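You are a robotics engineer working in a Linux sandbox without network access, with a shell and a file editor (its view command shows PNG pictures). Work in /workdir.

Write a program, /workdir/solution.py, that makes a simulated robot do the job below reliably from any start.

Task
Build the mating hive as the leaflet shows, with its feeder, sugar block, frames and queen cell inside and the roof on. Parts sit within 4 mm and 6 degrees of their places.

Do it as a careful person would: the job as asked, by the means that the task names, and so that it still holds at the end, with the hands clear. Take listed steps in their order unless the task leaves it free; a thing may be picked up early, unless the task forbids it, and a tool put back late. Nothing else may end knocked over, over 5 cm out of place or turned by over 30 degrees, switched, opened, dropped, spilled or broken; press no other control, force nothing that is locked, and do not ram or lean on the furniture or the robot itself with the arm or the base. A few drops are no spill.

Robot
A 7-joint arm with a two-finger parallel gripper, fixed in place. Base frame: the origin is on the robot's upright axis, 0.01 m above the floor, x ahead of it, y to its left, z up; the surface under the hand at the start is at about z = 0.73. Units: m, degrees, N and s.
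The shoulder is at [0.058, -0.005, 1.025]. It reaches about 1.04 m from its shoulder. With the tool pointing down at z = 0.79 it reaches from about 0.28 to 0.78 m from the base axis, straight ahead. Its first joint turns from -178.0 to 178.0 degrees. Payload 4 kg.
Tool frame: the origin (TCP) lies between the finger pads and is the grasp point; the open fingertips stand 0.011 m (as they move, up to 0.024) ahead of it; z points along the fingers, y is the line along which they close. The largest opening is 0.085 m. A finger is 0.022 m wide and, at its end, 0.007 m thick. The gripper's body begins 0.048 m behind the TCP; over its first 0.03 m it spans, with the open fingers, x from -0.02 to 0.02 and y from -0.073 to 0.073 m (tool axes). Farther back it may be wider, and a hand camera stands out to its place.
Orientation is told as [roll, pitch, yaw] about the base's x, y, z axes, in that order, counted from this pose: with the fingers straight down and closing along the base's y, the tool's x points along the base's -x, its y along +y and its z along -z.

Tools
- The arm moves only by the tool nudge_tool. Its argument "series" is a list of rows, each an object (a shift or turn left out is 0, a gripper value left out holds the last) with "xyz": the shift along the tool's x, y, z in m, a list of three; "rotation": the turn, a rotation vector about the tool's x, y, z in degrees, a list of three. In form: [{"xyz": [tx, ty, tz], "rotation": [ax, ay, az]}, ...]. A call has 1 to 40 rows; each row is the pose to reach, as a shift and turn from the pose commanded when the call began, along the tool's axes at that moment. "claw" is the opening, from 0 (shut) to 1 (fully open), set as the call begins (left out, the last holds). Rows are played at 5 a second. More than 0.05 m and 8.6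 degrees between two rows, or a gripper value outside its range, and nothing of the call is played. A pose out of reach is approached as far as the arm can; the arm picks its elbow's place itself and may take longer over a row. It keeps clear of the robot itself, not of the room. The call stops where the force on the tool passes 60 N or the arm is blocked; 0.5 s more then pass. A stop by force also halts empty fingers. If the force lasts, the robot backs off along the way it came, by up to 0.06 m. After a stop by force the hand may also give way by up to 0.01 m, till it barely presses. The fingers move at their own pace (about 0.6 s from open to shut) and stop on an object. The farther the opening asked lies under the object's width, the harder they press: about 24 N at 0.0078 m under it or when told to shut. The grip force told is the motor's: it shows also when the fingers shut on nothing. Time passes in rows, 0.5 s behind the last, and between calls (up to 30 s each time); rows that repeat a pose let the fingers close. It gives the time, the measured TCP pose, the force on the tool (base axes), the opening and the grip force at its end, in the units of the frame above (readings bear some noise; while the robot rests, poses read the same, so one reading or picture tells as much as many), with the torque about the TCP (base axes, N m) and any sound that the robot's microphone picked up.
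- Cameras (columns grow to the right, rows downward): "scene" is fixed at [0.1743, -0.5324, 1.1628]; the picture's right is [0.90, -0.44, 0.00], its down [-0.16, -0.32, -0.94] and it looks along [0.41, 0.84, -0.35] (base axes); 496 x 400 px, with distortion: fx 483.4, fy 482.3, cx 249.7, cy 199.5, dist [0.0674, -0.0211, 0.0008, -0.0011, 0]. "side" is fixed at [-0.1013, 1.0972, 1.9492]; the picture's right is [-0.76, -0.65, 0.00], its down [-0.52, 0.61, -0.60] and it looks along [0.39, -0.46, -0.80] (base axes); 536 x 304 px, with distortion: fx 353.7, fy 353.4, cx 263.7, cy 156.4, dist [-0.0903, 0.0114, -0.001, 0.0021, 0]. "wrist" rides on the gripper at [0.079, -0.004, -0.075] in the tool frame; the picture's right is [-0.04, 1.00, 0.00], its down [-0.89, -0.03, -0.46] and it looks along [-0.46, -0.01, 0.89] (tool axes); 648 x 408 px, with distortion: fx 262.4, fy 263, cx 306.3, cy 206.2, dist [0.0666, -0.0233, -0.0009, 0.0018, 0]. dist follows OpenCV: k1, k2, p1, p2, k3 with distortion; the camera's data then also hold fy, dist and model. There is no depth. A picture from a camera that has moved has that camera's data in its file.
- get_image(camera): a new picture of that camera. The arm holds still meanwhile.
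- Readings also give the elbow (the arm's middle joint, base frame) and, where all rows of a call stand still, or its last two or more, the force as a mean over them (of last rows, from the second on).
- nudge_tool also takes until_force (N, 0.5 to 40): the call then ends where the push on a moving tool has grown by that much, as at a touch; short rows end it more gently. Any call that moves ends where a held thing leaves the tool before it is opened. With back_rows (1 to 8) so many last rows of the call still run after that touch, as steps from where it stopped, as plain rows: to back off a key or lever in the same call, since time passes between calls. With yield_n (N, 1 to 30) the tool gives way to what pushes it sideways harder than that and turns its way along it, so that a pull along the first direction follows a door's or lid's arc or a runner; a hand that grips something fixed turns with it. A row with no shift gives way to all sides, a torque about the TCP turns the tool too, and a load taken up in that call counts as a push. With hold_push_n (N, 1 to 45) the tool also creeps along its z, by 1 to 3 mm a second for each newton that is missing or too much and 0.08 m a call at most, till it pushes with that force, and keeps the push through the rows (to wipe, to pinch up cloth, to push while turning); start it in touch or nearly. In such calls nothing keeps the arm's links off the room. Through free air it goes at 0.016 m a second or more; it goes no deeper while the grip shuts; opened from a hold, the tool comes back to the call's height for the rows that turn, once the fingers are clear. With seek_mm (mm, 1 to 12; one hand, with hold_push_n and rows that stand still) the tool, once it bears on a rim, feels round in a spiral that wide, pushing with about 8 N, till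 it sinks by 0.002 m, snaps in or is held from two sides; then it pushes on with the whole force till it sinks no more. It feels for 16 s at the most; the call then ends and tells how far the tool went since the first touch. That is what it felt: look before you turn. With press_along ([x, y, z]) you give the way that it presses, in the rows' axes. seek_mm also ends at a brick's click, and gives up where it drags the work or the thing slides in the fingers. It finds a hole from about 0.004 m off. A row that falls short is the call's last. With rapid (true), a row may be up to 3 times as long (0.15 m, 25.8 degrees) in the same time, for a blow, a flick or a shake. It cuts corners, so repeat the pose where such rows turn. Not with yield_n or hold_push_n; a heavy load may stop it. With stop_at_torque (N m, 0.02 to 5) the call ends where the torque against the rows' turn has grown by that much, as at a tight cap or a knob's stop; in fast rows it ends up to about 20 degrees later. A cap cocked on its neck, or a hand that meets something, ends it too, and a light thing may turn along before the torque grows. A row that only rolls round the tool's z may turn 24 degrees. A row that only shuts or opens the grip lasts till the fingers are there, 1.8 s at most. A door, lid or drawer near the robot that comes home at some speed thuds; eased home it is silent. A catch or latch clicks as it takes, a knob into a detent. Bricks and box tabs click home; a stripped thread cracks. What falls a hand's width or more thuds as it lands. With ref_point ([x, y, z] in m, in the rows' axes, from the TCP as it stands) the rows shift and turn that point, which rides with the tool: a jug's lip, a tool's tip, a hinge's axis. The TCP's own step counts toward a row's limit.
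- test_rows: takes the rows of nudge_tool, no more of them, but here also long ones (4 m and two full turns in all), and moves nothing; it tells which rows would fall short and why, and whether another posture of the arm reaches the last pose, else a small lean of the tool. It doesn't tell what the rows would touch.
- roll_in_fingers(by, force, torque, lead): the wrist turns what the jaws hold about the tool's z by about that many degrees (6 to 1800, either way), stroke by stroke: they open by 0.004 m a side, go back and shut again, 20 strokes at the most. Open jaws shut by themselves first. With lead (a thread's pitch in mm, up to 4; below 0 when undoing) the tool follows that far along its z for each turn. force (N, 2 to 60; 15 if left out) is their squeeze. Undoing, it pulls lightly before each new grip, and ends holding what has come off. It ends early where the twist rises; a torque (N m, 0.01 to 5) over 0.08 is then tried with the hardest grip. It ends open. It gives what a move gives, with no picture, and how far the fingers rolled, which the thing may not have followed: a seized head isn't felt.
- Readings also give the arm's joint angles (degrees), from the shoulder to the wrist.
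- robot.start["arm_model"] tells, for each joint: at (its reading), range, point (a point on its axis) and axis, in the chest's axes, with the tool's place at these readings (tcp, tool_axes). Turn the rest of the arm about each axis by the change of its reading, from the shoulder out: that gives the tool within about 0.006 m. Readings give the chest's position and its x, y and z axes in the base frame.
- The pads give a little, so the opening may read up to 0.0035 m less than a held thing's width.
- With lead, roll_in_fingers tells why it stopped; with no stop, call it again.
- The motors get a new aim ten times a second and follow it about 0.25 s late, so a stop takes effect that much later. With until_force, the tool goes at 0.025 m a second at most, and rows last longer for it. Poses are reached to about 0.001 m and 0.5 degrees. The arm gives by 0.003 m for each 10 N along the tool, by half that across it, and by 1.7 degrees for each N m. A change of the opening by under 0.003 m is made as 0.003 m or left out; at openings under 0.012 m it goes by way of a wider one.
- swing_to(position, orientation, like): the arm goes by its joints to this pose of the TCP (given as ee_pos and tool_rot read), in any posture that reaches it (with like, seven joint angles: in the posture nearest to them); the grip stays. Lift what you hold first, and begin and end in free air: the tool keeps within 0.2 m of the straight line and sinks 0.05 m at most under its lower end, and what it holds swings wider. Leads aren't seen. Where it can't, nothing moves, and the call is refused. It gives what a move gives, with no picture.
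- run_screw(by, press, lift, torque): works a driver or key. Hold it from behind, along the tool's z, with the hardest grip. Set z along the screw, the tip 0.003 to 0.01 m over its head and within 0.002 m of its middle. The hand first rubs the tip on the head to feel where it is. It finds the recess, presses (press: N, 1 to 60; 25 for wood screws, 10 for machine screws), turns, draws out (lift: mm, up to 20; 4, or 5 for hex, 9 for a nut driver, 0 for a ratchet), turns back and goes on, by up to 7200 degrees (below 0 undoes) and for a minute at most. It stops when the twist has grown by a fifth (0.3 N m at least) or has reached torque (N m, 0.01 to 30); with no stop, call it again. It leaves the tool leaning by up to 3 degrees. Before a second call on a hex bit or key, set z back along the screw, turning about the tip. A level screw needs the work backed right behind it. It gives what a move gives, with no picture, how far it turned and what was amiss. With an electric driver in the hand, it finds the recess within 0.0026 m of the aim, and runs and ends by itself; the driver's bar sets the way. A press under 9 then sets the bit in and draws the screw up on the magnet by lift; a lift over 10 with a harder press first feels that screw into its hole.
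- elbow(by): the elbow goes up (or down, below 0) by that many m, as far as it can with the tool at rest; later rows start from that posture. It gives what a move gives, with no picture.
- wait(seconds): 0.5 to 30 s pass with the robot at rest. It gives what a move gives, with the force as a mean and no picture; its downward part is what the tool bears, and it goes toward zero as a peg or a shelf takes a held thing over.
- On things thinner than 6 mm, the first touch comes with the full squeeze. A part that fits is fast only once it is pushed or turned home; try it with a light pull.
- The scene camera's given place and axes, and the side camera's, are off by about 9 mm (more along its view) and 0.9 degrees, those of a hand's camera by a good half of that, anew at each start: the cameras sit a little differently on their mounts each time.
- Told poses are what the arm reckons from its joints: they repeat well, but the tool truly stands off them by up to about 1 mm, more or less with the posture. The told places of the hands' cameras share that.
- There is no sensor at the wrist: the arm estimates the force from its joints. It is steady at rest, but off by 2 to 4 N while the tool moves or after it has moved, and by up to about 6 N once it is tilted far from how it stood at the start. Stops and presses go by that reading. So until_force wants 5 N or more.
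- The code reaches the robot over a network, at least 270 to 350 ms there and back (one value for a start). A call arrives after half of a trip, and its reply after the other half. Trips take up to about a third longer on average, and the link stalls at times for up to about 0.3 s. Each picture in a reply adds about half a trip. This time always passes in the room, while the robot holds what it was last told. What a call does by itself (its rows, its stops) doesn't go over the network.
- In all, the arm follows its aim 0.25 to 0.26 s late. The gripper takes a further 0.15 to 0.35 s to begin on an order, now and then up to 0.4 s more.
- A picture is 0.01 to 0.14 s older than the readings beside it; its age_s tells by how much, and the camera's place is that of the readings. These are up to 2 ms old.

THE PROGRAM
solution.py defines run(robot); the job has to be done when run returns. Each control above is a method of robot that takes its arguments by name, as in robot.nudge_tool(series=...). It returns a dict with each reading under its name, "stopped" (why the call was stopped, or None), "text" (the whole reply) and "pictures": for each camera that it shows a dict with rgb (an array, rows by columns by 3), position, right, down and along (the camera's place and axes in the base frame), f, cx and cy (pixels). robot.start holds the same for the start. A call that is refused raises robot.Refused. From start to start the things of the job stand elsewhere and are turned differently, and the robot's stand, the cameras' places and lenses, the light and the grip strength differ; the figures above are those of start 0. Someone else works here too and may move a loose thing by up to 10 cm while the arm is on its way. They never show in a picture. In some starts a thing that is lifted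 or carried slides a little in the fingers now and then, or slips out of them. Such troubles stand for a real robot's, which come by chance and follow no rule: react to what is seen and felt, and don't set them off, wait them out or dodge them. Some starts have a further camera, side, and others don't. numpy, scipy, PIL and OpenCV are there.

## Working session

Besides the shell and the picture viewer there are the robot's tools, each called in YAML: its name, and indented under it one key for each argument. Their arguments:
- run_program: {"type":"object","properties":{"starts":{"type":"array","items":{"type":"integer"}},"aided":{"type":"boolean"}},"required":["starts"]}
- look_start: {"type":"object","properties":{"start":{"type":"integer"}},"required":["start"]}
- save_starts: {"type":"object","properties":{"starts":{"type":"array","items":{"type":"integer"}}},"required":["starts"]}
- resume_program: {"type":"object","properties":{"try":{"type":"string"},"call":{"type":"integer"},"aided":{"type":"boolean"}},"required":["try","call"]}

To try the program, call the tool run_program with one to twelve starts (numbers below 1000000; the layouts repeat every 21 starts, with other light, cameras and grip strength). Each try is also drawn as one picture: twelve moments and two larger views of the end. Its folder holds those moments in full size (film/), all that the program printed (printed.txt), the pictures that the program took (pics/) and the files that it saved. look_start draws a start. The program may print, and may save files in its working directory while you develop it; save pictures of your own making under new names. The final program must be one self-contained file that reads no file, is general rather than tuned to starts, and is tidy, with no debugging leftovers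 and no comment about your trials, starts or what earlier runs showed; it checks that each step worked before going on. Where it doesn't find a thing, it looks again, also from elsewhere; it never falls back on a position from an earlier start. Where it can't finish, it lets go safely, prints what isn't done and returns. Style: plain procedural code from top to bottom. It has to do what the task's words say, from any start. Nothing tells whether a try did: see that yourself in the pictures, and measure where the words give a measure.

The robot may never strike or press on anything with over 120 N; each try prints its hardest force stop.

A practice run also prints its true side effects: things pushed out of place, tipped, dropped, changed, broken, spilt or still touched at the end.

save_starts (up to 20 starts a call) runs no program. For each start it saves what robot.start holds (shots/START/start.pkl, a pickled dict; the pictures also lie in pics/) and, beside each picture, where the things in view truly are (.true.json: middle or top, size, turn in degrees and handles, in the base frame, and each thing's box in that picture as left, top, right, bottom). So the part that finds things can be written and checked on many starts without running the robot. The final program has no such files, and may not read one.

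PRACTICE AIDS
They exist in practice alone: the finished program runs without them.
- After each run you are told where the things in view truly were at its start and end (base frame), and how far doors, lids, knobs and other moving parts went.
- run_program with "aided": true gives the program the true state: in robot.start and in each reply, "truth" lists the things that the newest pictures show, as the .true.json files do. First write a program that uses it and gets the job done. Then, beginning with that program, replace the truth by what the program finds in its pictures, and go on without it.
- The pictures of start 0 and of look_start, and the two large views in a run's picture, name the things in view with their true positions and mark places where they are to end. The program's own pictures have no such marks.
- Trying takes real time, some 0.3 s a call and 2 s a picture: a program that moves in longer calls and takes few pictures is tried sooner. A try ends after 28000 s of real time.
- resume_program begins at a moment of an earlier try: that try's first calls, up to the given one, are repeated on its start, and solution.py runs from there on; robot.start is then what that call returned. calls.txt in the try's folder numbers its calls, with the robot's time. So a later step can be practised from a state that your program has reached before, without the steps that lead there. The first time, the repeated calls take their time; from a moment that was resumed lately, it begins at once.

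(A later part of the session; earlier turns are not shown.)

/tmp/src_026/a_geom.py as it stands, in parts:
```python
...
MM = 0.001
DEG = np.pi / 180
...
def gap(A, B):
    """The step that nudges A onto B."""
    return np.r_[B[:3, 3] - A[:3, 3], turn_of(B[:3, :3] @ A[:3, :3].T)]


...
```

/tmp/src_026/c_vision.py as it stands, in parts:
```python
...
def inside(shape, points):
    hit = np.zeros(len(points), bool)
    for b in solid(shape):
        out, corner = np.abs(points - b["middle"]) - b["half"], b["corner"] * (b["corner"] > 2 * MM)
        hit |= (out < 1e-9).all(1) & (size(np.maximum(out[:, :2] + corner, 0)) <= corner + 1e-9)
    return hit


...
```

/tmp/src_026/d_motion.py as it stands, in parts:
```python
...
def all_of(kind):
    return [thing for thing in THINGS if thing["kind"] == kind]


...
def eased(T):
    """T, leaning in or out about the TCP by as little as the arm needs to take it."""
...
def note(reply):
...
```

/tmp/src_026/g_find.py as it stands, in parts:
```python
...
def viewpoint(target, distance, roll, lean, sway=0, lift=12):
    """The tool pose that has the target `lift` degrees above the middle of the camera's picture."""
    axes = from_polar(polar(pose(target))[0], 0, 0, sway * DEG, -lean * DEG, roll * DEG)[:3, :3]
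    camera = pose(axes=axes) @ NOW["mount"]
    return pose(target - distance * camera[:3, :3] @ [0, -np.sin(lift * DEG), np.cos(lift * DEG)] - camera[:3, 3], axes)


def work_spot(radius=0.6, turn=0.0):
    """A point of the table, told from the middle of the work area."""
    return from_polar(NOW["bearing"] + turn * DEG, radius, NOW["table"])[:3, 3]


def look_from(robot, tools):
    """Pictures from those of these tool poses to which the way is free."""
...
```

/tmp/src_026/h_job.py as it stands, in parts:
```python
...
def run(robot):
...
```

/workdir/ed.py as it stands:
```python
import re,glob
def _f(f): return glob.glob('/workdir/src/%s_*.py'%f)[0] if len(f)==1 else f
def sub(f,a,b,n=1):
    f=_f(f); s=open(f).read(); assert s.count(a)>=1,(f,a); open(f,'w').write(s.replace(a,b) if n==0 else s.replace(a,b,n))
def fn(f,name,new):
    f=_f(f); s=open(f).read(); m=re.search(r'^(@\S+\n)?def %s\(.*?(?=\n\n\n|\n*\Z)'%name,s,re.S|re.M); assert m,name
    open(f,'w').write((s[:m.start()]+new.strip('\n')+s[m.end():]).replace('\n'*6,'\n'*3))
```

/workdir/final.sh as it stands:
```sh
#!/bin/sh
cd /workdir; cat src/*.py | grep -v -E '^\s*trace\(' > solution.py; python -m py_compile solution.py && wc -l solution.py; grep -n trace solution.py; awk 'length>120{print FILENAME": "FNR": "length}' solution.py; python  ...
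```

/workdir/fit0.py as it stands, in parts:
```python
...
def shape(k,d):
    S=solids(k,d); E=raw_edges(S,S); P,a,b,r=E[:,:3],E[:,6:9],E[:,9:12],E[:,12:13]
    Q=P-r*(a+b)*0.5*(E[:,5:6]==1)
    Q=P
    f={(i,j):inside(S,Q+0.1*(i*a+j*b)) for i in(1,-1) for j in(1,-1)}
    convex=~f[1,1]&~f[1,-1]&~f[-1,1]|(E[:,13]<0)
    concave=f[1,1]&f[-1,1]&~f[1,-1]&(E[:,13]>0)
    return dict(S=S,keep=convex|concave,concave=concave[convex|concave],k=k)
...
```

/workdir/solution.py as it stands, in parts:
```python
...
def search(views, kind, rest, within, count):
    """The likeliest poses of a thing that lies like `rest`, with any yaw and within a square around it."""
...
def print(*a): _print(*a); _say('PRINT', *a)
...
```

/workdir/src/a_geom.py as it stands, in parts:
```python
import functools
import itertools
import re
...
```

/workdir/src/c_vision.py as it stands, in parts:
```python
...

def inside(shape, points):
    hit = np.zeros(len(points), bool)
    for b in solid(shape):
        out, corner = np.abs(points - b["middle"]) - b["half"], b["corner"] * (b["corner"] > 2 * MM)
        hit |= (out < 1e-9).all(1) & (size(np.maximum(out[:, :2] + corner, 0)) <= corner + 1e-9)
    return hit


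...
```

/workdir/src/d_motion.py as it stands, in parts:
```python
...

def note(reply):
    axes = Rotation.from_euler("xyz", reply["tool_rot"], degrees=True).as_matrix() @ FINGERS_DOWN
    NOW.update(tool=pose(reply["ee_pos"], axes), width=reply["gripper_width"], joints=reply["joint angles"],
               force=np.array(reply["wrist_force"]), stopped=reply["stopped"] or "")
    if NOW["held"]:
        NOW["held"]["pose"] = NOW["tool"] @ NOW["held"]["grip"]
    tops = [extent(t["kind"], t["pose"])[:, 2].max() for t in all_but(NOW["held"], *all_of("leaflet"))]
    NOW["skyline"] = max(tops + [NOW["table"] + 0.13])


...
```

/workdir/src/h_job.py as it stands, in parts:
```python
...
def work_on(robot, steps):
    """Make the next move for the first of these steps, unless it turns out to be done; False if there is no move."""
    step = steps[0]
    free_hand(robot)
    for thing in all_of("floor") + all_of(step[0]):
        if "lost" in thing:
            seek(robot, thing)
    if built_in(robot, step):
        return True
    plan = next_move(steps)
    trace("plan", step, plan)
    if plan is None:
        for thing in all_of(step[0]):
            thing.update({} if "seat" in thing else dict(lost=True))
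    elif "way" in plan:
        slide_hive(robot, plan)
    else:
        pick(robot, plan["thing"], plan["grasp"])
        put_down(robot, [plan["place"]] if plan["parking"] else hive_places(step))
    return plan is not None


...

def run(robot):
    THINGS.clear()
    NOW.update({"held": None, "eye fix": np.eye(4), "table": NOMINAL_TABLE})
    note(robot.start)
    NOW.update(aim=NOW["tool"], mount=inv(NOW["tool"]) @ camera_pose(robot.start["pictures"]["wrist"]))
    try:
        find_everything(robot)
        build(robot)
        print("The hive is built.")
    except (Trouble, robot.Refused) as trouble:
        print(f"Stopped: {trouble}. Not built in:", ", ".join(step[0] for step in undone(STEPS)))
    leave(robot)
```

View /workdir/v/a.png

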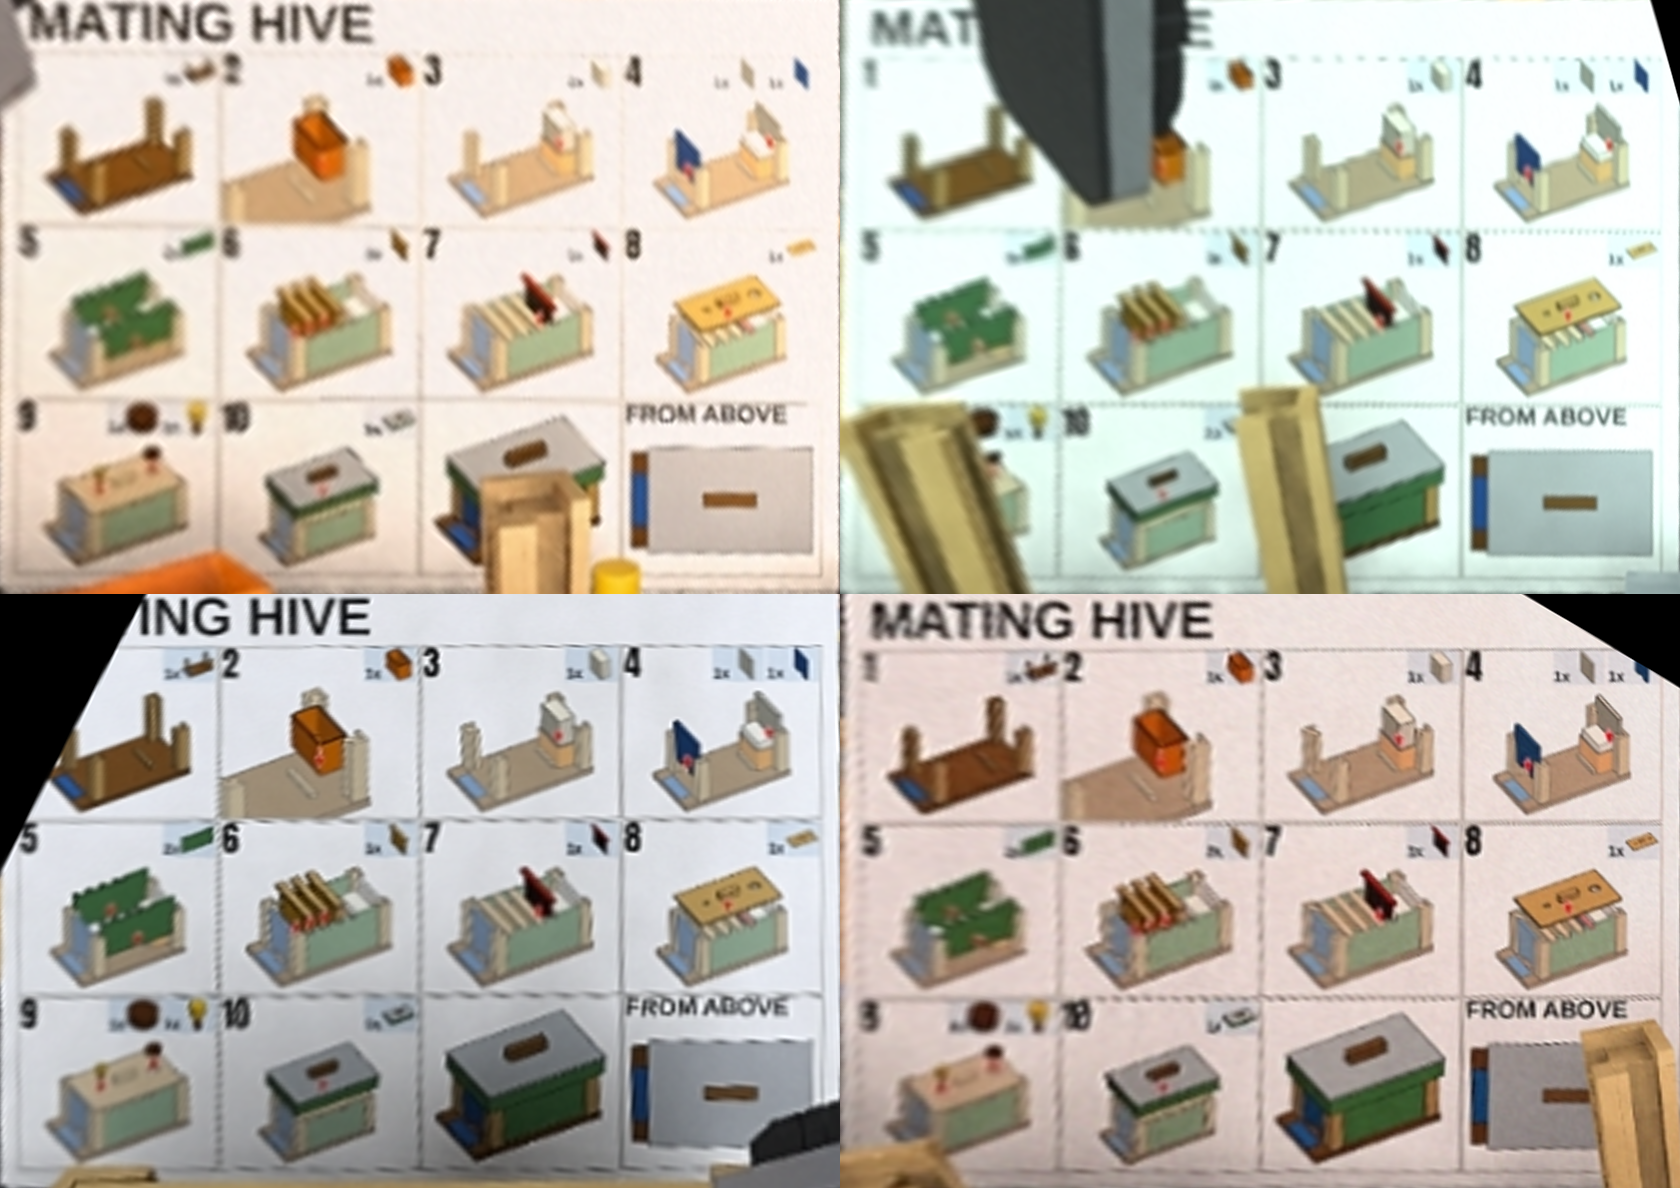

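```bash
cd /workdir && ./final.sh >/dev/null; awk 'length>120' solution.py; cat > un.py <<'E'
import ast,collections,re
src=open('solution.py').read(); t=ast.parse(src)
loads=collections.Counter(n.id for n in ast.walk(t) if isinstance(n,ast.Name) and isinstance(n.ctx,ast.Load))
for n in t.body:
    names=[n.name] if isinstance(n,(ast.FunctionDef,ast.ClassDef)) else [x.id for x in ast.walk(n) if isinstance(x,ast.Name) and isinstance(x.ctx,ast.Store)] if isinstance(n,ast.Assign) else [a.asname or a.name for a in n.names] if isinstance(n,(ast.Import,ast.ImportFrom)) else []
    for k in names:
        if not loads[k]: print('unused global',k)
    if isinstance(n,ast.FunctionDef):
        L={x.id for x in ast.walk(n) if isinstance(x,ast.Name) and isinstance(x.ctx,ast.Load)}
        for k in {x.id for x in ast.walk(n) if isinstance(x,ast.Name) and isinstance(x.ctx,ast.Store)}|{a.arg for a in n.args.args}:
            if k not in L and k!='_': print('unused',n.name,k)
        if not ast.get_docstring(n) and n.end_lineno-n.lineno>4: print('no doc',n.name)
keys=collections.Counter(re.findall(r'\["([a-z ]+)"\]',src)); print([k for k in keys if len(re.findall(r'"%s"|\b%s='%(k,k),src))<2])
for k in set(re.findall(r'[(, ]([a-z_]+)=',src)):
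    if '"%s"'%k not in src and not re.search(r'def .*\b%s\b'%k,src): print('kw',k,end='; ')
E
python un.py; grep -n "#" solution.py | grep -v -- "------" | cut -c1-160
```

```text
        return np.concatenate([weights @ gap(place, view["told"] @ fix @ C) for view, C, weights in zip(views, seen, trust)]
GUIDES = {"sugar block": "feeder", "frame": "side wall", "excluder": "side wall", "bung": "cover", "queen cell": "cover"}
    return look_from(robot, [eased(viewpoint(work_spot(radius + farther, turn), distance, 0, lean + 150 * farther, lift=8))
no doc inside
no doc note
unused global run
no doc run
['right', 'down', 'cx', 'cy', 'joint angles', 'text', 'scene']
kw indexing; kw degrees; kw return_inverse; kw like; kw key; kw output_type; kw claw; kw default; kw out; kw rcond; kw orientation; kw until_force; kw axis; kw distance_upper_bound; kw reverse; kw camera; kw series; kw rotation; 138:TOPPLED = {"side wall": [(90, 0), (-90, 0)]}  # turns about x and y, degrees
302:COLOURS = {  # ranges of hue, saturation and value
656:NOW = {}  # the arm, the camera's mount, the table's height, the thing in the hand
657:THINGS = []  # each with its kind and pose; "seat" in the floor's axes once built in, "grip" in the tool's while held
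889:GATES = {"feeder": 22.4, "sugar block": 74, "frame": 116, "excluder": 116}  # where a part meets the hive, if not at 122
916:# Pinches that set a toppled part upright: axis, width, middle and the fingers' angles about the axis.
1347:STANDS_AT = dict.fromkeys(SLOTS, 0.008) | {"bung": 0.028, "leaflet": 0.0027}  # heights of the holders
1575:PROBES = [spin([0, 0, 2.4 * k]) @ [0.4 * MM * k ** 0.5, 0, 0] for k in range(12)]  # a spiral of aims, try by try
1576:SETTLES = {"end wall": 12, "entrance wall": 12, "side wall": 12, "sugar block": 12,  # mm from which a part that is
1577:           "frame": 6, "excluder": 6, "bung": 6.2, "queen cell": 6, "roof": 7}  # let go can only end in its place
1579:# A part comes down a little aside and atilt, and is laid against what guides it, one side after the other.
1580:# Each row (mm): shift along it, shift outward, height over its gate, dip of one end, dip of the outer side.
```

```bash
cd /workdir && python - <<'E'
from ed import *
sub('a','import functools\n','''"""Builds the mating hive, part by part in the order of the leaflet.

The hand's camera finds the things by fitting their shapes to the edges in its pictures. For each part the program
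chooses a grip that the arm can take at both ends of the way, feels the part into its place and looks how it sits
before it goes on. A part that has been moved, or has slipped out, is sought and taken anew.
"""
import functools
''')
sub('c','''        return np.concatenate([weights @ gap(place, view["told"] @ fix @ C) for view, C, weights in zip(views, seen, trust)]
                              + [gap(np.eye(4), fix) / np.repeat([6 * MM, 0.8 * DEG], 3)])''','''        apart = [weights @ gap(place, view["told"] @ fix @ C) for view, C, weights in zip(views, seen, trust)]
        return np.concatenate(apart + [gap(np.eye(4), fix) / np.repeat([6 * MM, 0.8 * DEG], 3)])''')
sub('c','''def inside(shape, points):
''','''def inside(shape, points):
    """Which of these points lie within a shape."""
''')
sub('d','''def note(reply):
''','''def note(reply):
    """Take in the readings of a reply."""
''')
sub('e','''"excluder": "side wall", "bung": "cover", "queen cell": "cover"}''','''"excluder": "side wall",
          "bung": "cover", "queen cell": "cover"}''')
sub('g','''    return look_from(robot, [eased(viewpoint(work_spot(radius + farther, turn), distance, 0, lean + 150 * farther, lift=8))
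                             for radius, turn, distance, lean in stops])''','''    tools = [viewpoint(work_spot(radius + farther, turn), distance, 0, lean + 150 * farther, lift=8)
             for radius, turn, distance, lean in stops]
    return look_from(robot, [eased(T) for T in tools])''')
sub('h','''        for thing in all_of(step[0]):
            thing.update({} if "seat" in thing else dict(lost=True))''','''        for thing in all_of(step[0]):
            if "seat" not in thing:
                thing["lost"] = True''')
sub('h','''def run(robot):
''','''def run(robot):
    """Find the things, build the hive and take the hand away."""
''')
E
./final.sh; python un.py | head -3; cat p1.py
```

```text
1914 solution.py
python3.13: No module named pyflakes
unused global run
['right', 'down', 'cx', 'cy', 'joint angles', 'text', 'scene']
kw series; kw like; kw claw; kw axis; kw out; kw degrees; kw default; kw output_type; kw rcond; kw key; kw return_inverse; kw rotation; kw orientation; kw indexing; kw until_force; kw camera; kw distance_upper_bound; kw reverse; exec(open('vt.py').read())
LEAF={}
for d in glob.glob('runs/0*_start*'):
    try: L=pickle.load(open(d+'/log.pkl','rb'))
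    except Exception: continue
    if isinstance(L[0],tuple): LEAF.setdefault(int(d.split('start')[1])%21,[]).extend(t for l in L for t in l[2].get('truth') or [] if t['name'] in('leaflet','hive parts stand','plug block'))
def world(st):
    T=truethings([tl.truth(st)]); THINGS[:]=T+[t for t in truethings([LEAF.get(st%21)]) if t['kind'] not in [o['kind'] for o in T]][:3]; fl=all_of('floor')[0]; NOW.update(table=fl['pose'][2,3],held=None)
    for t in all_of('leaflet'): t['pose']=t['pose']@pose([0,-0.0965+0.074,0.1328],spin([60.1*DEG,0,0]))
    P=np.concatenate([corners(boxes(SHAPES[t['kind']][:1],t['pose'])) for t in THINGS if t['kind']!='leaflet']); NOW['table edges']=ConvexHull(P[:,:2]).equations
    NOW["skyline"]=NOW["table"]+0.14
    return fl
def dry(st,fl):
    out=[]
    SS=steps_in_order()
    for n,step in enumerate(SS):
        kind=step[0]; s=kind[:4]
        if not all_of(kind): continue
        for k in range(4):
            m=next_move(SS[n:])
            if not m: s+=' XXX'; t=[t for t in all_of(kind) if 'seat' not in t][0]; P=hive_places(step)[0]; break
            t=m['thing']; P=m['place']; G=m['grasp']['tool']; s+=' %.0f/%.0f%s'%(m['cost'],np.degrees(np.arccos(-G[2,2])),'*' if m['grasp']['width']!=GRIPS[kind][0]['width'] else '')
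            if 'way' in m: s+=' PSLIDE by %s %s'%(t['kind'],(gap(m['way'][0],m['way'][-1])*K6)[[0,1,5]].round()); relocate(fl,m['way'][-1]); continue
            t['pose']=pose_of(P)
            if not m.get('parking'): break
            s+=' P'+(P['base'] or {'kind':'t'})['kind'][0]
        t['seat']=P['seat']; t['pose']=pose_of(P); out.append(s)
    return out
if __name__=='__main__':
  for st in map(int,sys.argv[1:] or range(21)):
    t0=time.time(); fl=world(st); print(st,'L' if all_of('leaflet') else '-',' | '.join(o for o in dry(st,fl) if 'X' in o or 'P' in o or '*' in o or int(o.split()[1].split('/')[0])>6),'%.0fs'%(time.time()-t0))
```

run_program:
  starts: [152,153,154,155,156,157,158,159,160,161,162,163]

```text
start 152: the program ran to its end; ended at 1394 s after 601 calls; force stops 0; side effects: none; picture: runs/027_start152/film.png
truly, at the start (base frame, m): hive floor middle [0.763, -0.026, 0.794], turned 90.0 degrees; notched hive wall middle [0.758, 0.356, 0.791], turned 110.0 degrees; notched hive wall middle [0.801, 0.372, 0.791], turned 110.0 degrees; entrance wall middle [0.621, 0.411, 0.791], turned 110.0 degrees; end wall middle [0.648, 0.336, 0.791], turned 110.0 degrees; comb frame middle [0.634, 0.374, 0.785], turned 110.0 degrees; comb frame middle [0.662, 0.299, 0.785], turned 110.0 degrees; comb frame middle [0.69, 0.224, 0.785], turned 110.0 degrees; queen excluder middle [0.676, 0.261, 0.785], turned 110.0 degrees; hive feeder middle [0.621, -0.137, 0.762], turned -173.0 degrees; sugar block middle [0.918, 0.173, 0.769], turned -121.0 degrees; inner cover middle [0.684, -0.333, 0.744], turned -95.0 degrees; queen cell middle [0.644, 0.134, 0.754], turned -137.0 degrees; feed hole bung middle [0.611, 0.07, 0.771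], turned -71.0 degrees; hive roof middle [0.902, -0.371, 0.765], turned -98.0 degrees; hive parts stand middle [0.702, 0.335, 0.748], turned -70.0 degrees
truly, at the end (base frame, m): hive floor middle [0.762, -0.026, 0.794], turned 90.0 degrees; notched hive wall middle [0.823, -0.011, 0.799], turned 90.0 degrees; notched hive wall middle [0.702, -0.01, 0.799], turned 90.0 degrees; entrance wall middle [0.762, -0.115, 0.799], turned 90.0 degrees; end wall middle [0.762, 0.095, 0.799], turned 90.0 degrees; comb frame middle [0.762, -0.085, 0.805], turned 90.0 degrees; comb frame middle [0.763, -0.049, 0.805], turned 90.0 degrees; comb frame middle [0.763, -0.014, 0.805], turned 90.0 degrees; queen excluder middle [0.762, 0.018, 0.805], turned 90.0 degrees; hive feeder middle [0.763, 0.066, 0.778], turned 89.0 degrees; sugar block middle [0.761, 0.066, 0.789], turned -90.0 degrees; inner cover middle [0.762, -0.011, 0.86], turned 90.0 degrees; queen cell middle [0.761, -0.067, 0.848], turned -137.0 degrees; feed hole bung middle [0.762, 0.062, 0.86], turned -72.0 degrees; hive roof middle [0.761, -0.009, 0.874], turned -90.0 degrees; plug block middle [0.593, 0.068, 0.75], turned 8.0 degrees
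roof: stopped in row 16: the arm was blocked; the commanded pose is now the measured one; trying again
roof: stopped in row 16: the arm was blocked; the commanded pose is now the measured one; trying again
roof: stopped in row 16: the arm was blocked; the commanded pose is now the measured one; trying again
roof: stopped in row 16: the arm was blocked; the commanded pose is now the measured one; trying again
The hive is built.

start 153: the program ran to its end; ended at 943 s after 404 calls; force stops 0; side effects: none; picture: runs/027_start153/film.png
truly, at the start (base frame, m): hive floor middle [0.409, 0.405, 0.804], turned -25.0 degrees; notched hive wall middle [0.198, 0.643, 0.801], turned 145.0 degrees; notched hive wall middle [0.224, 0.68, 0.801], turned 145.0 degrees; entrance wall middle [0.053, 0.609, 0.801], turned -35.0 degrees; end wall middle [0.119, 0.564, 0.801], turned -35.0 degrees; comb frame middle [0.086, 0.586, 0.795], turned 145.0 degrees; comb frame middle [0.152, 0.541, 0.795], turned 145.0 degrees; comb frame middle [0.218, 0.495, 0.795], turned 145.0 degrees; queen excluder middle [0.185, 0.518, 0.795], turned 145.0 degrees; hive feeder middle [0.46, 0.522, 0.772], turned 66.0 degrees; sugar block middle [0.234, 0.307, 0.779], turned 127.0 degrees; inner cover middle [0.597, 0.108, 0.754], turned -32.0 degrees; queen cell middle [0.636, 0.487, 0.764], turned -89.0 degrees; feed hole bung middle [0.382, 0.204, 0.781], turned -139.0 degrees; hive roof middle [0.822, 0.279, 0.775], turned 70.0 degrees; hive parts stand middle [0.164, 0.593, 0.758], turned -35.0 degrees
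truly, at the end (base frame, m): hive floor middle [0.41, 0.405, 0.804], turned -26.0 degrees; notched hive wall middle [0.45, 0.452, 0.809], turned -26.0 degrees; notched hive wall middle [0.399, 0.344, 0.809], turned -25.0 degrees; entrance wall middle [0.329, 0.443, 0.809], turned -26.0 degrees; end wall middle [0.519, 0.353, 0.809], turned -26.0 degrees; comb frame middle [0.356, 0.43, 0.815], turned 155.0 degrees; comb frame middle [0.129, 0.512, 0.787], turned 179.0 degrees; comb frame middle [0.389, 0.414, 0.815], turned 154.0 degrees; queen excluder middle [0.189, 0.515, 0.794], turned 145.0 degrees; hive feeder middle [0.492, 0.366, 0.788], turned 154.0 degrees; sugar block middle [0.492, 0.365, 0.799], turned 154.0 degrees; inner cover middle [0.597, 0.108, 0.754], turned -32.0 degrees; queen cell middle [0.636, 0.487, 0.764], turned -89.0 degrees; feed hole bung middle [0.382, 0.204, 0.781], turned -139.0 degrees; hive roof middle [0.822, 0.279, 0.775], turned 70.0 degrees; hive parts stand middle [0.164, 0.593, 0.758], turned -35.0 degrees
feeder: stopped in row 14: the held thing left the tool; the commanded pose is now the measured one; trying again
frame: stopped in row 5: the held thing left the tool; the commanded pose is now the measured one; trying again
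frame: the arm fell short; trying again
frame: the arm fell short; trying again
frame: the frame doesn't go in; trying again
frame: the arm fell short; trying again
frame: the arm fell short; trying again
frame: the arm fell short; trying again
frame: the arm fell short; trying again
frame: the arm fell short; trying again
frame: the arm fell short; trying again
frame: the arm fell short; trying again
frame: the arm fell short; trying again
frame: the arm fell short; trying again
frame: the arm fell short; trying again
frame: the arm fell short; trying again
frame: the arm fell short; trying again
frame: the arm fell short; trying again
frame: the arm fell short; trying again
Stopped: found no way to build in the frame. Not built in: frame, excluder, cover, bung, queen cell, roof

start 154: the program ran to its end; ended at 1136 s after 519 calls; force stops 0; side effects: none; picture: runs/027_start154/film.png
truly, at the start (base frame, m): hive floor middle [0.709, -0.097, 0.793], turned -105.0 degrees; notched hive wall middle [0.803, 0.211, 0.79], turned 79.0 degrees; notched hive wall middle [0.847, 0.202, 0.79], turned 79.0 degrees; entrance wall middle [0.699, 0.252, 0.79], turned 79.0 degrees; end wall middle [0.707, 0.332, 0.79], turned 79.0 degrees; comb frame middle [0.706, 0.291, 0.784], turned 79.0 degrees; comb frame middle [0.691, 0.212, 0.784], turned 79.0 degrees; comb frame middle [0.676, 0.134, 0.784], turned 79.0 degrees; queen excluder middle [0.683, 0.173, 0.784], turned -100.0 degrees; hive feeder middle [0.512, 0.187, 0.761], turned 145.0 degrees; sugar block middle [0.441, -0.003, 0.768], turned -120.0 degrees; inner cover middle [0.45, -0.351, 0.743], turned -89.0 degrees; queen cell middle [0.339, -0.321, 0.753], turned 92.0 degrees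; feed hole bung middle [0.433, -0.174, 0.77], turned 62.0 degrees; hive roof middle [0.631, -0.44, 0.765], turned 72.0 degrees; plug block middle [0.442, -0.158, 0.749], turned -122.0 degrees
truly, at the end (base frame, m): hive floor middle [0.709, -0.097, 0.793], turned -105.0 degrees; notched hive wall middle [0.647, -0.096, 0.798], turned -105.0 degrees; notched hive wall middle [0.764, -0.128, 0.798], turned -105.0 degrees; entrance wall middle [0.732, -0.01, 0.798], turned 75.0 degrees; end wall middle [0.678, -0.213, 0.798], turned 75.0 degrees; comb frame middle [0.706, -0.108, 0.804], turned 75.0 degrees; comb frame middle [0.717, -0.074, 0.804], turned 75.0 degrees; comb frame middle [0.726, -0.039, 0.804], turned 75.0 degrees; queen excluder middle [0.699, -0.139, 0.804], turned -105.0 degrees; hive feeder middle [0.686, -0.185, 0.777], turned 75.0 degrees; sugar block middle [0.686, -0.185, 0.788], turned -105.0 degrees; inner cover middle [0.705, -0.113, 0.859], turned -105.0 degrees; queen cell middle [0.72, -0.057, 0.847], turned 137.0 degrees; feed hole bung middle [0.687, -0.182, 0.858], turned -43.0 degrees; hive roof middle [0.705, -0.113, 0.873], turned 75.0 degrees; plug block middle [0.442, -0.158, 0.749], turned -122.0 degrees
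feeder: the way to the feeder isn't as it was; trying again
feeder: something had been moved; trying again
The hive is built.

start 155: the program ran to its end; ended at 1044 s after 468 calls; force stops 0; side effects: none; picture: runs/027_start155/film.png
truly, at the start (base frame, m): hive floor middle [0.561, 0.195, 0.801], turned -163.0 degrees; notched hive wall middle [0.643, 0.463, 0.798], turned 96.0 degrees; notched hive wall middle [0.688, 0.467, 0.798], turned 96.0 degrees; entrance wall middle [0.524, 0.55, 0.798], turned 97.0 degrees; end wall middle [0.532, 0.471, 0.798], turned -84.0 degrees; comb frame middle [0.528, 0.511, 0.791], turned 96.0 degrees; comb frame middle [0.536, 0.431, 0.791], turned -84.0 degrees; comb frame middle [0.545, 0.352, 0.791], turned 96.0 degrees; queen excluder middle [0.54, 0.391, 0.791], turned 96.0 degrees; hive feeder middle [0.397, 0.075, 0.769], turned -3.0 degrees; sugar block middle [0.432, 0.314, 0.776], turned -166.0 degrees; inner cover middle [0.482, -0.286, 0.751], turned -87.0 degrees; queen cell middle [0.421, -0.15, 0.761], turned -37.0 degrees; feed hole bung middle [0.442, -0.044, 0.778], turned -93.0 degrees; hive roof middle [0.671, -0.14, 0.772], turned -69.0 degrees; plug block middle [0.458, -0.053, 0.757], turned 152.0 degrees
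truly, at the end (base frame, m): hive floor middle [0.561, 0.195, 0.801], turned -163.0 degrees; notched hive wall middle [0.529, 0.247, 0.806], turned -163.0 degrees; notched hive wall middle [0.563, 0.133, 0.806], turned -163.0 degrees; entrance wall middle [0.647, 0.22, 0.806], turned -163.0 degrees; end wall middle [0.446, 0.16, 0.806], turned 17.0 degrees; comb frame middle [0.55, 0.191, 0.811], turned -163.0 degrees; comb frame middle [0.584, 0.201, 0.811], turned -163.0 degrees; comb frame middle [0.618, 0.211, 0.811], turned -163.0 degrees; queen excluder middle [0.519, 0.182, 0.811], turned -163.0 degrees; hive feeder middle [0.474, 0.17, 0.785], turned -163.0 degrees; sugar block middle [0.474, 0.17, 0.796], turned 17.0 degrees; inner cover middle [0.546, 0.19, 0.867], turned -164.0 degrees; queen cell middle [0.601, 0.206, 0.855], turned -22.0 degrees; feed hole bung middle [0.478, 0.17, 0.866], turned 133.0 degrees; hive roof middle [0.545, 0.189, 0.88], turned -164.0 degrees; plug block middle [0.458, -0.053, 0.757], turned 152.0 degrees
The hive is built.

start 156: the program ran to its end; ended at 1234 s after 532 calls; force stops 0; side effects: none; picture: runs/027_start156/film.png
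truly, at the start (base frame, m): hive floor middle [0.678, 0.019, 0.808], turned -78.0 degrees; notched hive wall middle [0.644, 0.315, 0.805], turned 100.0 degrees; notched hive wall middle [0.688, 0.323, 0.805], turned 100.0 degrees; entrance wall middle [0.532, 0.316, 0.805], turned 100.0 degrees; end wall middle [0.518, 0.395, 0.805], turned -79.0 degrees; comb frame middle [0.525, 0.356, 0.798], turned -81.0 degrees; comb frame middle [0.539, 0.277, 0.798], turned 100.0 degrees; comb frame middle [0.552, 0.198, 0.798], turned 100.0 degrees; queen excluder middle [0.546, 0.237, 0.798], turned 100.0 degrees; hive feeder middle [0.824, -0.113, 0.776], turned -25.0 degrees; sugar block middle [0.482, 0.09, 0.783], turned -22.0 degrees; inner cover middle [0.583, -0.353, 0.758], turned -49.0 degrees; queen cell middle [0.546, -0.125, 0.768], turned -175.0 degrees; feed hole bung middle [0.505, -0.079, 0.785], turned -168.0 degrees; hive roof middle [0.827, -0.272, 0.779], turned -179.0 degrees; hive parts stand middle [0.585, 0.305, 0.762], turned -80.0 degrees
truly, at the end (base frame, m): hive floor middle [0.678, 0.019, 0.808], turned -78.0 degrees; notched hive wall middle [0.741, 0.017, 0.813], turned -78.0 degrees; notched hive wall middle [0.624, -0.01, 0.813], turned -78.0 degrees; entrance wall middle [0.659, 0.107, 0.813], turned 102.0 degrees; end wall middle [0.705, -0.1, 0.813], turned -78.0 degrees; comb frame middle [0.666, 0.077, 0.818], turned -78.0 degrees; comb frame middle [0.681, 0.007, 0.818], turned 103.0 degrees; comb frame middle [0.673, 0.042, 0.818], turned 103.0 degrees; queen excluder middle [0.688, -0.023, 0.818], turned 102.0 degrees; hive feeder middle [0.699, -0.07, 0.792], turned -78.0 degrees; sugar block middle [0.7, -0.071, 0.803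], turned -77.0 degrees; inner cover middle [0.682, 0.003, 0.874], turned -78.0 degrees; queen cell middle [0.67, 0.058, 0.862], turned 99.0 degrees; feed hole bung middle [0.698, -0.068, 0.873], turned 115.0 degrees; hive roof middle [0.681, 0.003, 0.887], turned 102.0 degrees; plug block middle [0.507, -0.061, 0.764], turned -97.0 degrees
end wall: stopped in row 7: the held thing left the tool; the commanded pose is now the measured one; trying again
frame: stopped in row 6: the held thing left the tool; the commanded pose is now the measured one; trying again
roof: stopped in row 11: the held thing left the tool; the commanded pose is now the measured one; trying again
The hive is built.

start 157: the program ran to its end; ended at 1276 s after 557 calls; force stops 0; side effects: none; picture: runs/027_start157/film.png
truly, at the start (base frame, m): hive floor middle [0.686, -0.102, 0.797], turned -101.0 degrees; notched hive wall middle [0.714, 0.239, 0.794], turned 78.0 degrees; notched hive wall middle [0.78, 0.216, 0.794], turned 80.0 degrees; entrance wall middle [0.645, 0.343, 0.794], turned -100.0 degrees; end wall middle [0.631, 0.264, 0.794], turned -100.0 degrees; comb frame middle [0.638, 0.304, 0.788], turned 80.0 degrees; comb frame middle [0.624, 0.225, 0.788], turned 80.0 degrees; comb frame middle [0.609, 0.146, 0.788], turned 80.0 degrees; queen excluder middle [0.616, 0.186, 0.788], turned 79.0 degrees; hive feeder middle [0.49, 0.09, 0.765], turned -14.0 degrees; sugar block middle [0.557, -0.006, 0.772], turned -1.0 degrees; inner cover middle [0.559, -0.391, 0.747], turned 76.0 degrees; queen cell middle [0.82, -0.099, 0.757], turned -29.0 degrees; feed hole bung middle [0.529, -0.196, 0.774], turned -80.0 degrees; hive roof middle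 [0.816, -0.464, 0.769], turned -134.0 degrees; plug block middle [0.537, -0.18, 0.753], turned -117.0 degrees
truly, at the end (base frame, m): hive floor middle [0.685, -0.102, 0.797], turned -101.0 degrees; notched hive wall middle [0.742, -0.129, 0.802], turned -101.0 degrees; notched hive wall middle [0.624, -0.107, 0.802], turned -101.0 degrees; entrance wall middle [0.701, -0.014, 0.802], turned -101.0 degrees; end wall middle [0.663, -0.221, 0.802], turned -101.0 degrees; comb frame middle [0.697, -0.044, 0.808], turned 79.0 degrees; comb frame middle [0.69, -0.079, 0.808], turned 79.0 degrees; comb frame middle [0.684, -0.115, 0.808], turned 79.0 degrees; queen excluder middle [0.677, -0.146, 0.808], turned 80.0 degrees; hive feeder middle [0.669, -0.192, 0.781], turned -101.0 degrees; sugar block middle [0.669, -0.192, 0.792], turned 79.0 degrees; inner cover middle [0.682, -0.118, 0.863], turned -101.0 degrees; queen cell middle [0.692, -0.062, 0.851], turned 50.0 degrees; feed hole bung middle [0.669, -0.189, 0.862], turned -180.0 degrees; hive roof middle [0.681, -0.118, 0.877], turned -100.0 degrees; plug block middle [0.537, -0.18, 0.753], turned -117.0 degrees
roof: the way to the roof isn't as it was; trying again
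roof: something had been moved; trying again
roof: stopped in row 16: the arm was blocked; the commanded pose is now the measured one; trying again
roof: stopped in row 16: the arm was blocked; the commanded pose is now the measured one; trying again
The hive is built.

start 158: the program ran to its end; ended at 1118 s after 507 calls; force stops 0; side effects: none; picture: runs/027_start158/film.png
truly, at the start (base frame, m): hive floor middle [0.77, 0.056, 0.796], turned -177.0 degrees; notched hive wall middle [0.672, 0.388, 0.793], turned 98.0 degrees; notched hive wall middle [0.717, 0.395, 0.793], turned 98.0 degrees; entrance wall middle [0.549, 0.472, 0.793], turned 98.0 degrees; end wall middle [0.561, 0.393, 0.793], turned 98.0 degrees; comb frame middle [0.555, 0.432, 0.787], turned 98.0 degrees; comb frame middle [0.566, 0.353, 0.787], turned 98.0 degrees; comb frame middle [0.578, 0.274, 0.787], turned 98.0 degrees; queen excluder middle [0.572, 0.313, 0.787], turned 98.0 degrees; hive feeder middle [0.714, -0.108, 0.764], turned -70.0 degrees; sugar block middle [0.574, -0.072, 0.771], turned 16.0 degrees; inner cover middle [0.608, -0.318, 0.746], turned -89.0 degrees; queen cell middle [0.486, -0.018, 0.756], turned 16.0 degrees; feed hole bung middle [0.552, 0.086, 0.773], turned 122.0 degrees; hive roof middle [0.811, -0.367, 0.767], turned 105.0 degrees; plug block middle [0.534, 0.087, 0.752], turned -3.0 degrees
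truly, at the end (base frame, m): hive floor middle [0.739, 0.051, 0.796], turned 159.0 degrees; notched hive wall middle [0.746, 0.113, 0.801], turned 159.0 degrees; notched hive wall middle [0.703, 0.0, 0.801], turned 159.0 degrees; entrance wall middle [0.823, 0.019, 0.801], turned -21.0 degrees; end wall middle [0.627, 0.094, 0.801], turned -21.0 degrees; comb frame middle [0.795, 0.029, 0.807], turned 159.0 degrees; comb frame middle [0.728, 0.056, 0.807], turned 159.0 degrees; comb frame middle [0.762, 0.043, 0.807], turned 159.0 degrees; queen excluder middle [0.699, 0.067, 0.807], turned -21.0 degrees; hive feeder middle [0.654, 0.083, 0.78], turned -21.0 degrees; sugar block middle [0.654, 0.084, 0.791], turned 159.0 degrees; inner cover middle [0.725, 0.056, 0.862], turned 159.0 degrees; queen cell middle [0.779, 0.036, 0.85], turned 115.0 degrees; feed hole bung middle [0.659, 0.082, 0.861], turned -78.0 degrees; hive roof middle [0.725, 0.056, 0.875], turned 159.0 degrees; plug block middle [0.534, 0.087, 0.752], turned -3.0 degrees
The hive is built.

start 159: the program ran to its end; ended at 1116 s after 494 calls; force stops 0; side effects: none; picture: runs/027_start159/film.png
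truly, at the start (base frame, m): hive floor middle [0.658, 0.107, 0.798], turned 118.0 degrees; notched hive wall middle [0.601, 0.477, 0.794], turned 102.0 degrees; notched hive wall middle [0.645, 0.486, 0.794], turned 102.0 degrees; entrance wall middle [0.473, 0.553, 0.794], turned -78.0 degrees; end wall middle [0.489, 0.474, 0.794], turned -78.0 degrees; comb frame middle [0.481, 0.513, 0.788], turned 102.0 degrees; comb frame middle [0.497, 0.435, 0.788], turned 102.0 degrees; comb frame middle [0.514, 0.357, 0.788], turned 102.0 degrees; queen excluder middle [0.506, 0.396, 0.788], turned 102.0 degrees; hive feeder middle [0.394, 0.189, 0.765], turned 159.0 degrees; sugar block middle [0.482, 0.042, 0.772], turned 11.0 degrees; inner cover middle [0.52, -0.194, 0.747], turned -78.0 degrees; queen cell middle [0.441, -0.047, 0.757], turned -96.0 degrees; feed hole bung middle [0.35, 0.3, 0.774], turned -175.0 degrees; hive roof middle [0.784, -0.223, 0.769], turned -26.0 degrees
truly, at the end (base frame, m): hive floor middle [0.658, 0.107, 0.798], turned 118.0 degrees; notched hive wall middle [0.703, 0.149, 0.802], turned 118.0 degrees; notched hive wall middle [0.598, 0.092, 0.802], turned 118.0 degrees; entrance wall middle [0.701, 0.028, 0.802], turned -62.0 degrees; end wall middle [0.6, 0.213, 0.802], turned -62.0 degrees; comb frame middle [0.687, 0.055, 0.808], turned 118.0 degrees; comb frame middle [0.669, 0.086, 0.808], turned 118.0 degrees; comb frame middle [0.652, 0.117, 0.808], turned 118.0 degrees; queen excluder middle [0.637, 0.145, 0.808], turned 118.0 degrees; hive feeder middle [0.614, 0.188, 0.781], turned -62.0 degrees; sugar block middle [0.614, 0.187, 0.792], turned 119.0 degrees; inner cover middle [0.651, 0.121, 0.864], turned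 118.0 degrees; queen cell middle [0.678, 0.07, 0.851], turned 22.0 degrees; feed hole bung middle [0.617, 0.184, 0.863], turned -26.0 degrees; hive roof middle [0.652, 0.121, 0.877], turned -62.0 degrees; leaflet middle [0.907, 0.204, 0.869], turned -77.0 degrees
feeder: the way to the feeder isn't as it was; trying again
feeder: something had been moved; trying again
frame: stopped in row 5: the held thing left the tool; the commanded pose is now the measured one; trying again
frame: stopped in row 5: the held thing left the tool; the commanded pose is now the measured one; trying again
The hive is built.

start 160: the program ran to its end; ended at 1060 s after 468 calls; force stops 0; side effects: none; picture: runs/027_start160/film.png
truly, at the start (base frame, m): hive floor middle [0.629, 0.121, 0.794], turned -83.0 degrees; notched hive wall middle [0.61, 0.477, 0.791], turned 105.0 degrees; notched hive wall middle [0.654, 0.488, 0.791], turned 105.0 degrees; entrance wall middle [0.499, 0.469, 0.791], turned 105.0 degrees; end wall middle [0.479, 0.546, 0.791], turned 105.0 degrees; comb frame middle [0.489, 0.507, 0.785], turned 105.0 degrees; comb frame middle [0.509, 0.43, 0.785], turned 105.0 degrees; comb frame middle [0.529, 0.352, 0.785], turned 105.0 degrees; queen excluder middle [0.519, 0.391, 0.785], turned 105.0 degrees; hive feeder middle [0.787, 0.089, 0.762], turned 12.0 degrees; sugar block middle [0.446, 0.153, 0.769], turned -176.0 degrees; inner cover middle [0.647, -0.34, 0.744], turned 122.0 degrees; queen cell middle [0.515, -0.139, 0.754], turned -26.0 degrees; feed hole bung middle [0.508, -0.07, 0.771], turned -65.0 degrees; hive roof middle [0.928, -0.199, 0.766], turned -35.0 degrees; plug block middle [0.509, -0.052, 0.75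], turned -93.0 degrees
truly, at the end (base frame, m): hive floor middle [0.629, 0.121, 0.794], turned -83.0 degrees; notched hive wall middle [0.691, 0.112, 0.799], turned -83.0 degrees; notched hive wall middle [0.572, 0.098, 0.799], turned -83.0 degrees; entrance wall middle [0.619, 0.209, 0.799], turned 97.0 degrees; end wall middle [0.643, 0.001, 0.799], turned 97.0 degrees; comb frame middle [0.622, 0.18, 0.805], turned 97.0 degrees; comb frame middle [0.632, 0.109, 0.805], turned 97.0 degrees; comb frame middle [0.627, 0.144, 0.805], turned 97.0 degrees; queen excluder middle [0.635, 0.077, 0.805], turned 97.0 degrees; hive feeder middle [0.641, 0.03, 0.778], turned -83.0 degrees; sugar block middle [0.641, 0.03, 0.789], turned -83.0 degrees; inner cover middle [0.631, 0.105, 0.86], turned -83.0 degrees; queen cell middle [0.625, 0.162, 0.848], turned -17.0 degrees; feed hole bung middle [0.64, 0.034, 0.859], turned -61.0 degrees; hive roof middle [0.631, 0.104, 0.874], turned 97.0 degrees; plug block middle [0.509, -0.052, 0.75], turned -93.0 degrees
cover: stopped in row 1: the held thing left the tool; the commanded pose is now the measured one; trying again
The hive is built.

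start 161: the program ran to its end; ended at 1015 s after 457 calls; force stops 0; side effects: none; picture: runs/027_start161/film.png
truly, at the start (base frame, m): hive floor middle [0.617, -0.24, 0.801], turned 169.0 degrees; notched hive wall middle [0.721, -0.005, 0.797], turned 80.0 degrees; notched hive wall middle [0.767, -0.001, 0.797], turned 79.0 degrees; entrance wall middle [0.634, 0.127, 0.797], turned 79.0 degrees; end wall middle [0.619, 0.048, 0.797], turned 79.0 degrees; comb frame middle [0.626, 0.087, 0.791], turned 79.0 degrees; comb frame middle [0.611, 0.009, 0.791], turned 79.0 degrees; comb frame middle [0.596, -0.07, 0.791], turned 79.0 degrees; queen excluder middle [0.604, -0.031, 0.791], turned 79.0 degrees; hive feeder middle [0.41, 0.008, 0.768], turned 42.0 degrees; sugar block middle [0.413, -0.109, 0.775], turned 76.0 degrees; inner cover middle [0.493, -0.524, 0.75], turned -91.0 degrees; queen cell middle [0.379, -0.2, 0.76], turned 73.0 degrees; feed hole bung middle [0.434, -0.232, 0.777], turned 70.0 degrees; hive roof middle [0.684, -0.532, 0.772], turned 80.0 degrees; plug block middle [0.437, -0.214, 0.756], turned -99.0 degrees
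truly, at the end (base frame, m): hive floor middle [0.617, -0.24, 0.801], turned 169.0 degrees; notched hive wall middle [0.59, -0.296, 0.805], turned 169.0 degrees; notched hive wall middle [0.612, -0.178, 0.805], turned 169.0 degrees; entrance wall middle [0.704, -0.257, 0.805], turned -11.0 degrees; end wall middle [0.499, -0.218, 0.805], turned -11.0 degrees; comb frame middle [0.674, -0.251, 0.811], turned 169.0 degrees; comb frame middle [0.64, -0.244, 0.811], turned 169.0 degrees; comb frame middle [0.604, -0.238, 0.811], turned 169.0 degrees; queen excluder middle [0.573, -0.231, 0.811], turned 169.0 degrees; hive feeder middle [0.528, -0.223, 0.784], turned 169.0 degrees; sugar block middle [0.527, -0.223, 0.795], turned 169.0 degrees; inner cover middle [0.601, -0.238, 0.867], turned 169.0 degrees; queen cell middle [0.656, -0.249, 0.854], turned -119.0 degrees; feed hole bung middle [0.53, -0.224, 0.866], turned -61.0 degrees; hive roof middle [0.6, -0.238, 0.88], turned 169.0 degrees; hive parts stand middle [0.664, 0.019, 0.754], turned -101.0 degrees
roof: the way to the roof isn't as it was; trying again
roof: something had been moved; trying again
The hive is built.

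start 162: the program ran to its end; ended at 1074 s after 468 calls; force stops 0; side effects: none; picture: runs/027_start162/film.png
truly, at the start (base frame, m): hive floor middle [0.75, -0.137, 0.793], turned 83.0 degrees; notched hive wall middle [0.805, 0.191, 0.789], turned 89.0 degrees; notched hive wall middle [0.85, 0.18, 0.789], turned 89.0 degrees; entrance wall middle [0.696, 0.282, 0.789], turned 89.0 degrees; end wall middle [0.706, 0.202, 0.789], turned 89.0 degrees; comb frame middle [0.696, 0.242, 0.783], turned 89.0 degrees; comb frame middle [0.695, 0.162, 0.783], turned 89.0 degrees; comb frame middle [0.694, 0.082, 0.783], turned 89.0 degrees; queen excluder middle [0.694, 0.122, 0.783], turned -93.0 degrees; hive feeder middle [0.548, -0.123, 0.76], turned 147.0 degrees; sugar block middle [0.54, 0.212, 0.767], turned -21.0 degrees; inner cover middle [0.487, -0.44, 0.742], turned -111.0 degrees; queen cell middle [0.544, 0.013, 0.752], turned -66.0 degrees; feed hole bung middle [0.477, -0.212, 0.769], turned -72.0 degrees; hive roof middle [0.735, -0.403, 0.764], turned -17.0 degrees; plug block middle [0.472, -0.195, 0.748], turned -72.0 degrees
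truly, at the end (base frame, m): hive floor middle [0.75, -0.136, 0.793], turned 83.0 degrees; notched hive wall middle [0.812, -0.128, 0.797], turned 83.0 degrees; notched hive wall middle [0.692, -0.114, 0.797], turned 83.0 degrees; entrance wall middle [0.74, -0.224, 0.797], turned 83.0 degrees; end wall middle [0.764, -0.017, 0.797], turned 83.0 degrees; comb frame middle [0.744, -0.196, 0.803], turned 83.0 degrees; comb frame middle [0.752, -0.125, 0.803], turned 83.0 degrees; comb frame middle [0.748, -0.16, 0.803], turned 83.0 degrees; queen excluder middle [0.756, -0.094, 0.803], turned -97.0 degrees; hive feeder middle [0.762, -0.046, 0.776], turned 83.0 degrees; sugar block middle [0.761, -0.046, 0.787], turned -97.0 degrees; inner cover middle [0.752, -0.121, 0.859], turned 83.0 degrees; queen cell middle [0.746, -0.178, 0.846], turned -43.0 degrees; feed hole bung middle [0.761, -0.05, 0.857], turned -170.0 degrees; hive roof middle [0.752, -0.12, 0.872], turned -97.0 degrees; leaflet middle [1.006, -0.121, 0.864], turned -98.0 degrees
The hive is built.

start 163: the program ran to its end; ended at 991 s after 448 calls; force stops 0; side effects: none; picture: runs/027_start163/film.png
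truly, at the start (base frame, m): hive floor middle [0.628, -0.073, 0.803], turned -68.0 degrees; notched hive wall middle [0.577, 0.243, 0.8], turned 95.0 degrees; notched hive wall middle [0.622, 0.248, 0.8], turned 95.0 degrees; entrance wall middle [0.466, 0.253, 0.8], turned 95.0 degrees; end wall middle [0.459, 0.333, 0.8], turned -85.0 degrees; comb frame middle [0.462, 0.293, 0.794], turned 95.0 degrees; comb frame middle [0.47, 0.213, 0.794], turned 95.0 degrees; comb frame middle [0.477, 0.133, 0.794], turned 95.0 degrees; queen excluder middle [0.474, 0.173, 0.794], turned -86.0 degrees; hive feeder middle [0.763, -0.007, 0.771], turned -132.0 degrees; sugar block middle [0.484, -0.179, 0.778], turned -5.0 degrees; inner cover middle [0.584, -0.472, 0.753], turned -78.0 degrees; queen cell middle [0.847, -0.179, 0.763], turned -112.0 degrees; feed hole bung middle [0.745, 0.112, 0.78], turned -112.0 degrees; hive roof middle [0.751, -0.433, 0.774], turned -84.0 degrees; hive parts stand middle [0.518, 0.238, 0.757], turned -85.0 degrees
truly, at the end (base frame, m): hive floor middle [0.628, -0.073, 0.803], turned -68.0 degrees; notched hive wall middle [0.69, -0.065, 0.808], turned -68.0 degrees; notched hive wall middle [0.579, -0.11, 0.808], turned -68.0 degrees; entrance wall middle [0.595, 0.009, 0.808], turned 112.0 degrees; end wall middle [0.675, -0.185, 0.808], turned 112.0 degrees; comb frame middle [0.606, -0.017, 0.814], turned 112.0 degrees; comb frame middle [0.634, -0.083, 0.814], turned 112.0 degrees; comb frame middle [0.62, -0.05, 0.814], turned 112.0 degrees; queen excluder middle [0.646, -0.113, 0.814], turned -68.0 degrees; hive feeder middle [0.664, -0.158, 0.787], turned -68.0 degrees; sugar block middle [0.664, -0.157, 0.798], turned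 -68.0 degrees; inner cover middle [0.635, -0.087, 0.869], turned -68.0 degrees; queen cell middle [0.613, -0.034, 0.857], turned -58.0 degrees; feed hole bung middle [0.663, -0.153, 0.868], turned -179.0 degrees; hive roof middle [0.635, -0.088, 0.883], turned -68.0 degrees; plug block middle [0.758, 0.125, 0.759], turned -134.0 degrees
The hive is built.
```

```bash
cd /workdir && cp solution.py /tmp/solution_027.py; cp -r src /tmp/src_027; grep -v -E "^[0-9]+ [0-9.]+ s (nudge_tool|get_image|elbow)$" runs/027_start152/calls.txt | cut -c1-150 | tail -12; ls runs/027_start152/pics | tail -5; grep -l "was blocked" runs/0*/printed.txt; grep -l "fell short" runs/0*/printed.txt
```

```text
2 9.4 s swing_to
647_wrist.png
653_wrist.json
653_wrist.png
655_wrist.json
655_wrist.png
runs/027_start152/printed.txt
runs/027_start157/printed.txt
runs/010_start3/printed.txt
runs/012_start11/printed.txt
runs/012_start7/printed.txt
runs/012_start9/printed.txt
runs/027_start153/printed.txt
```

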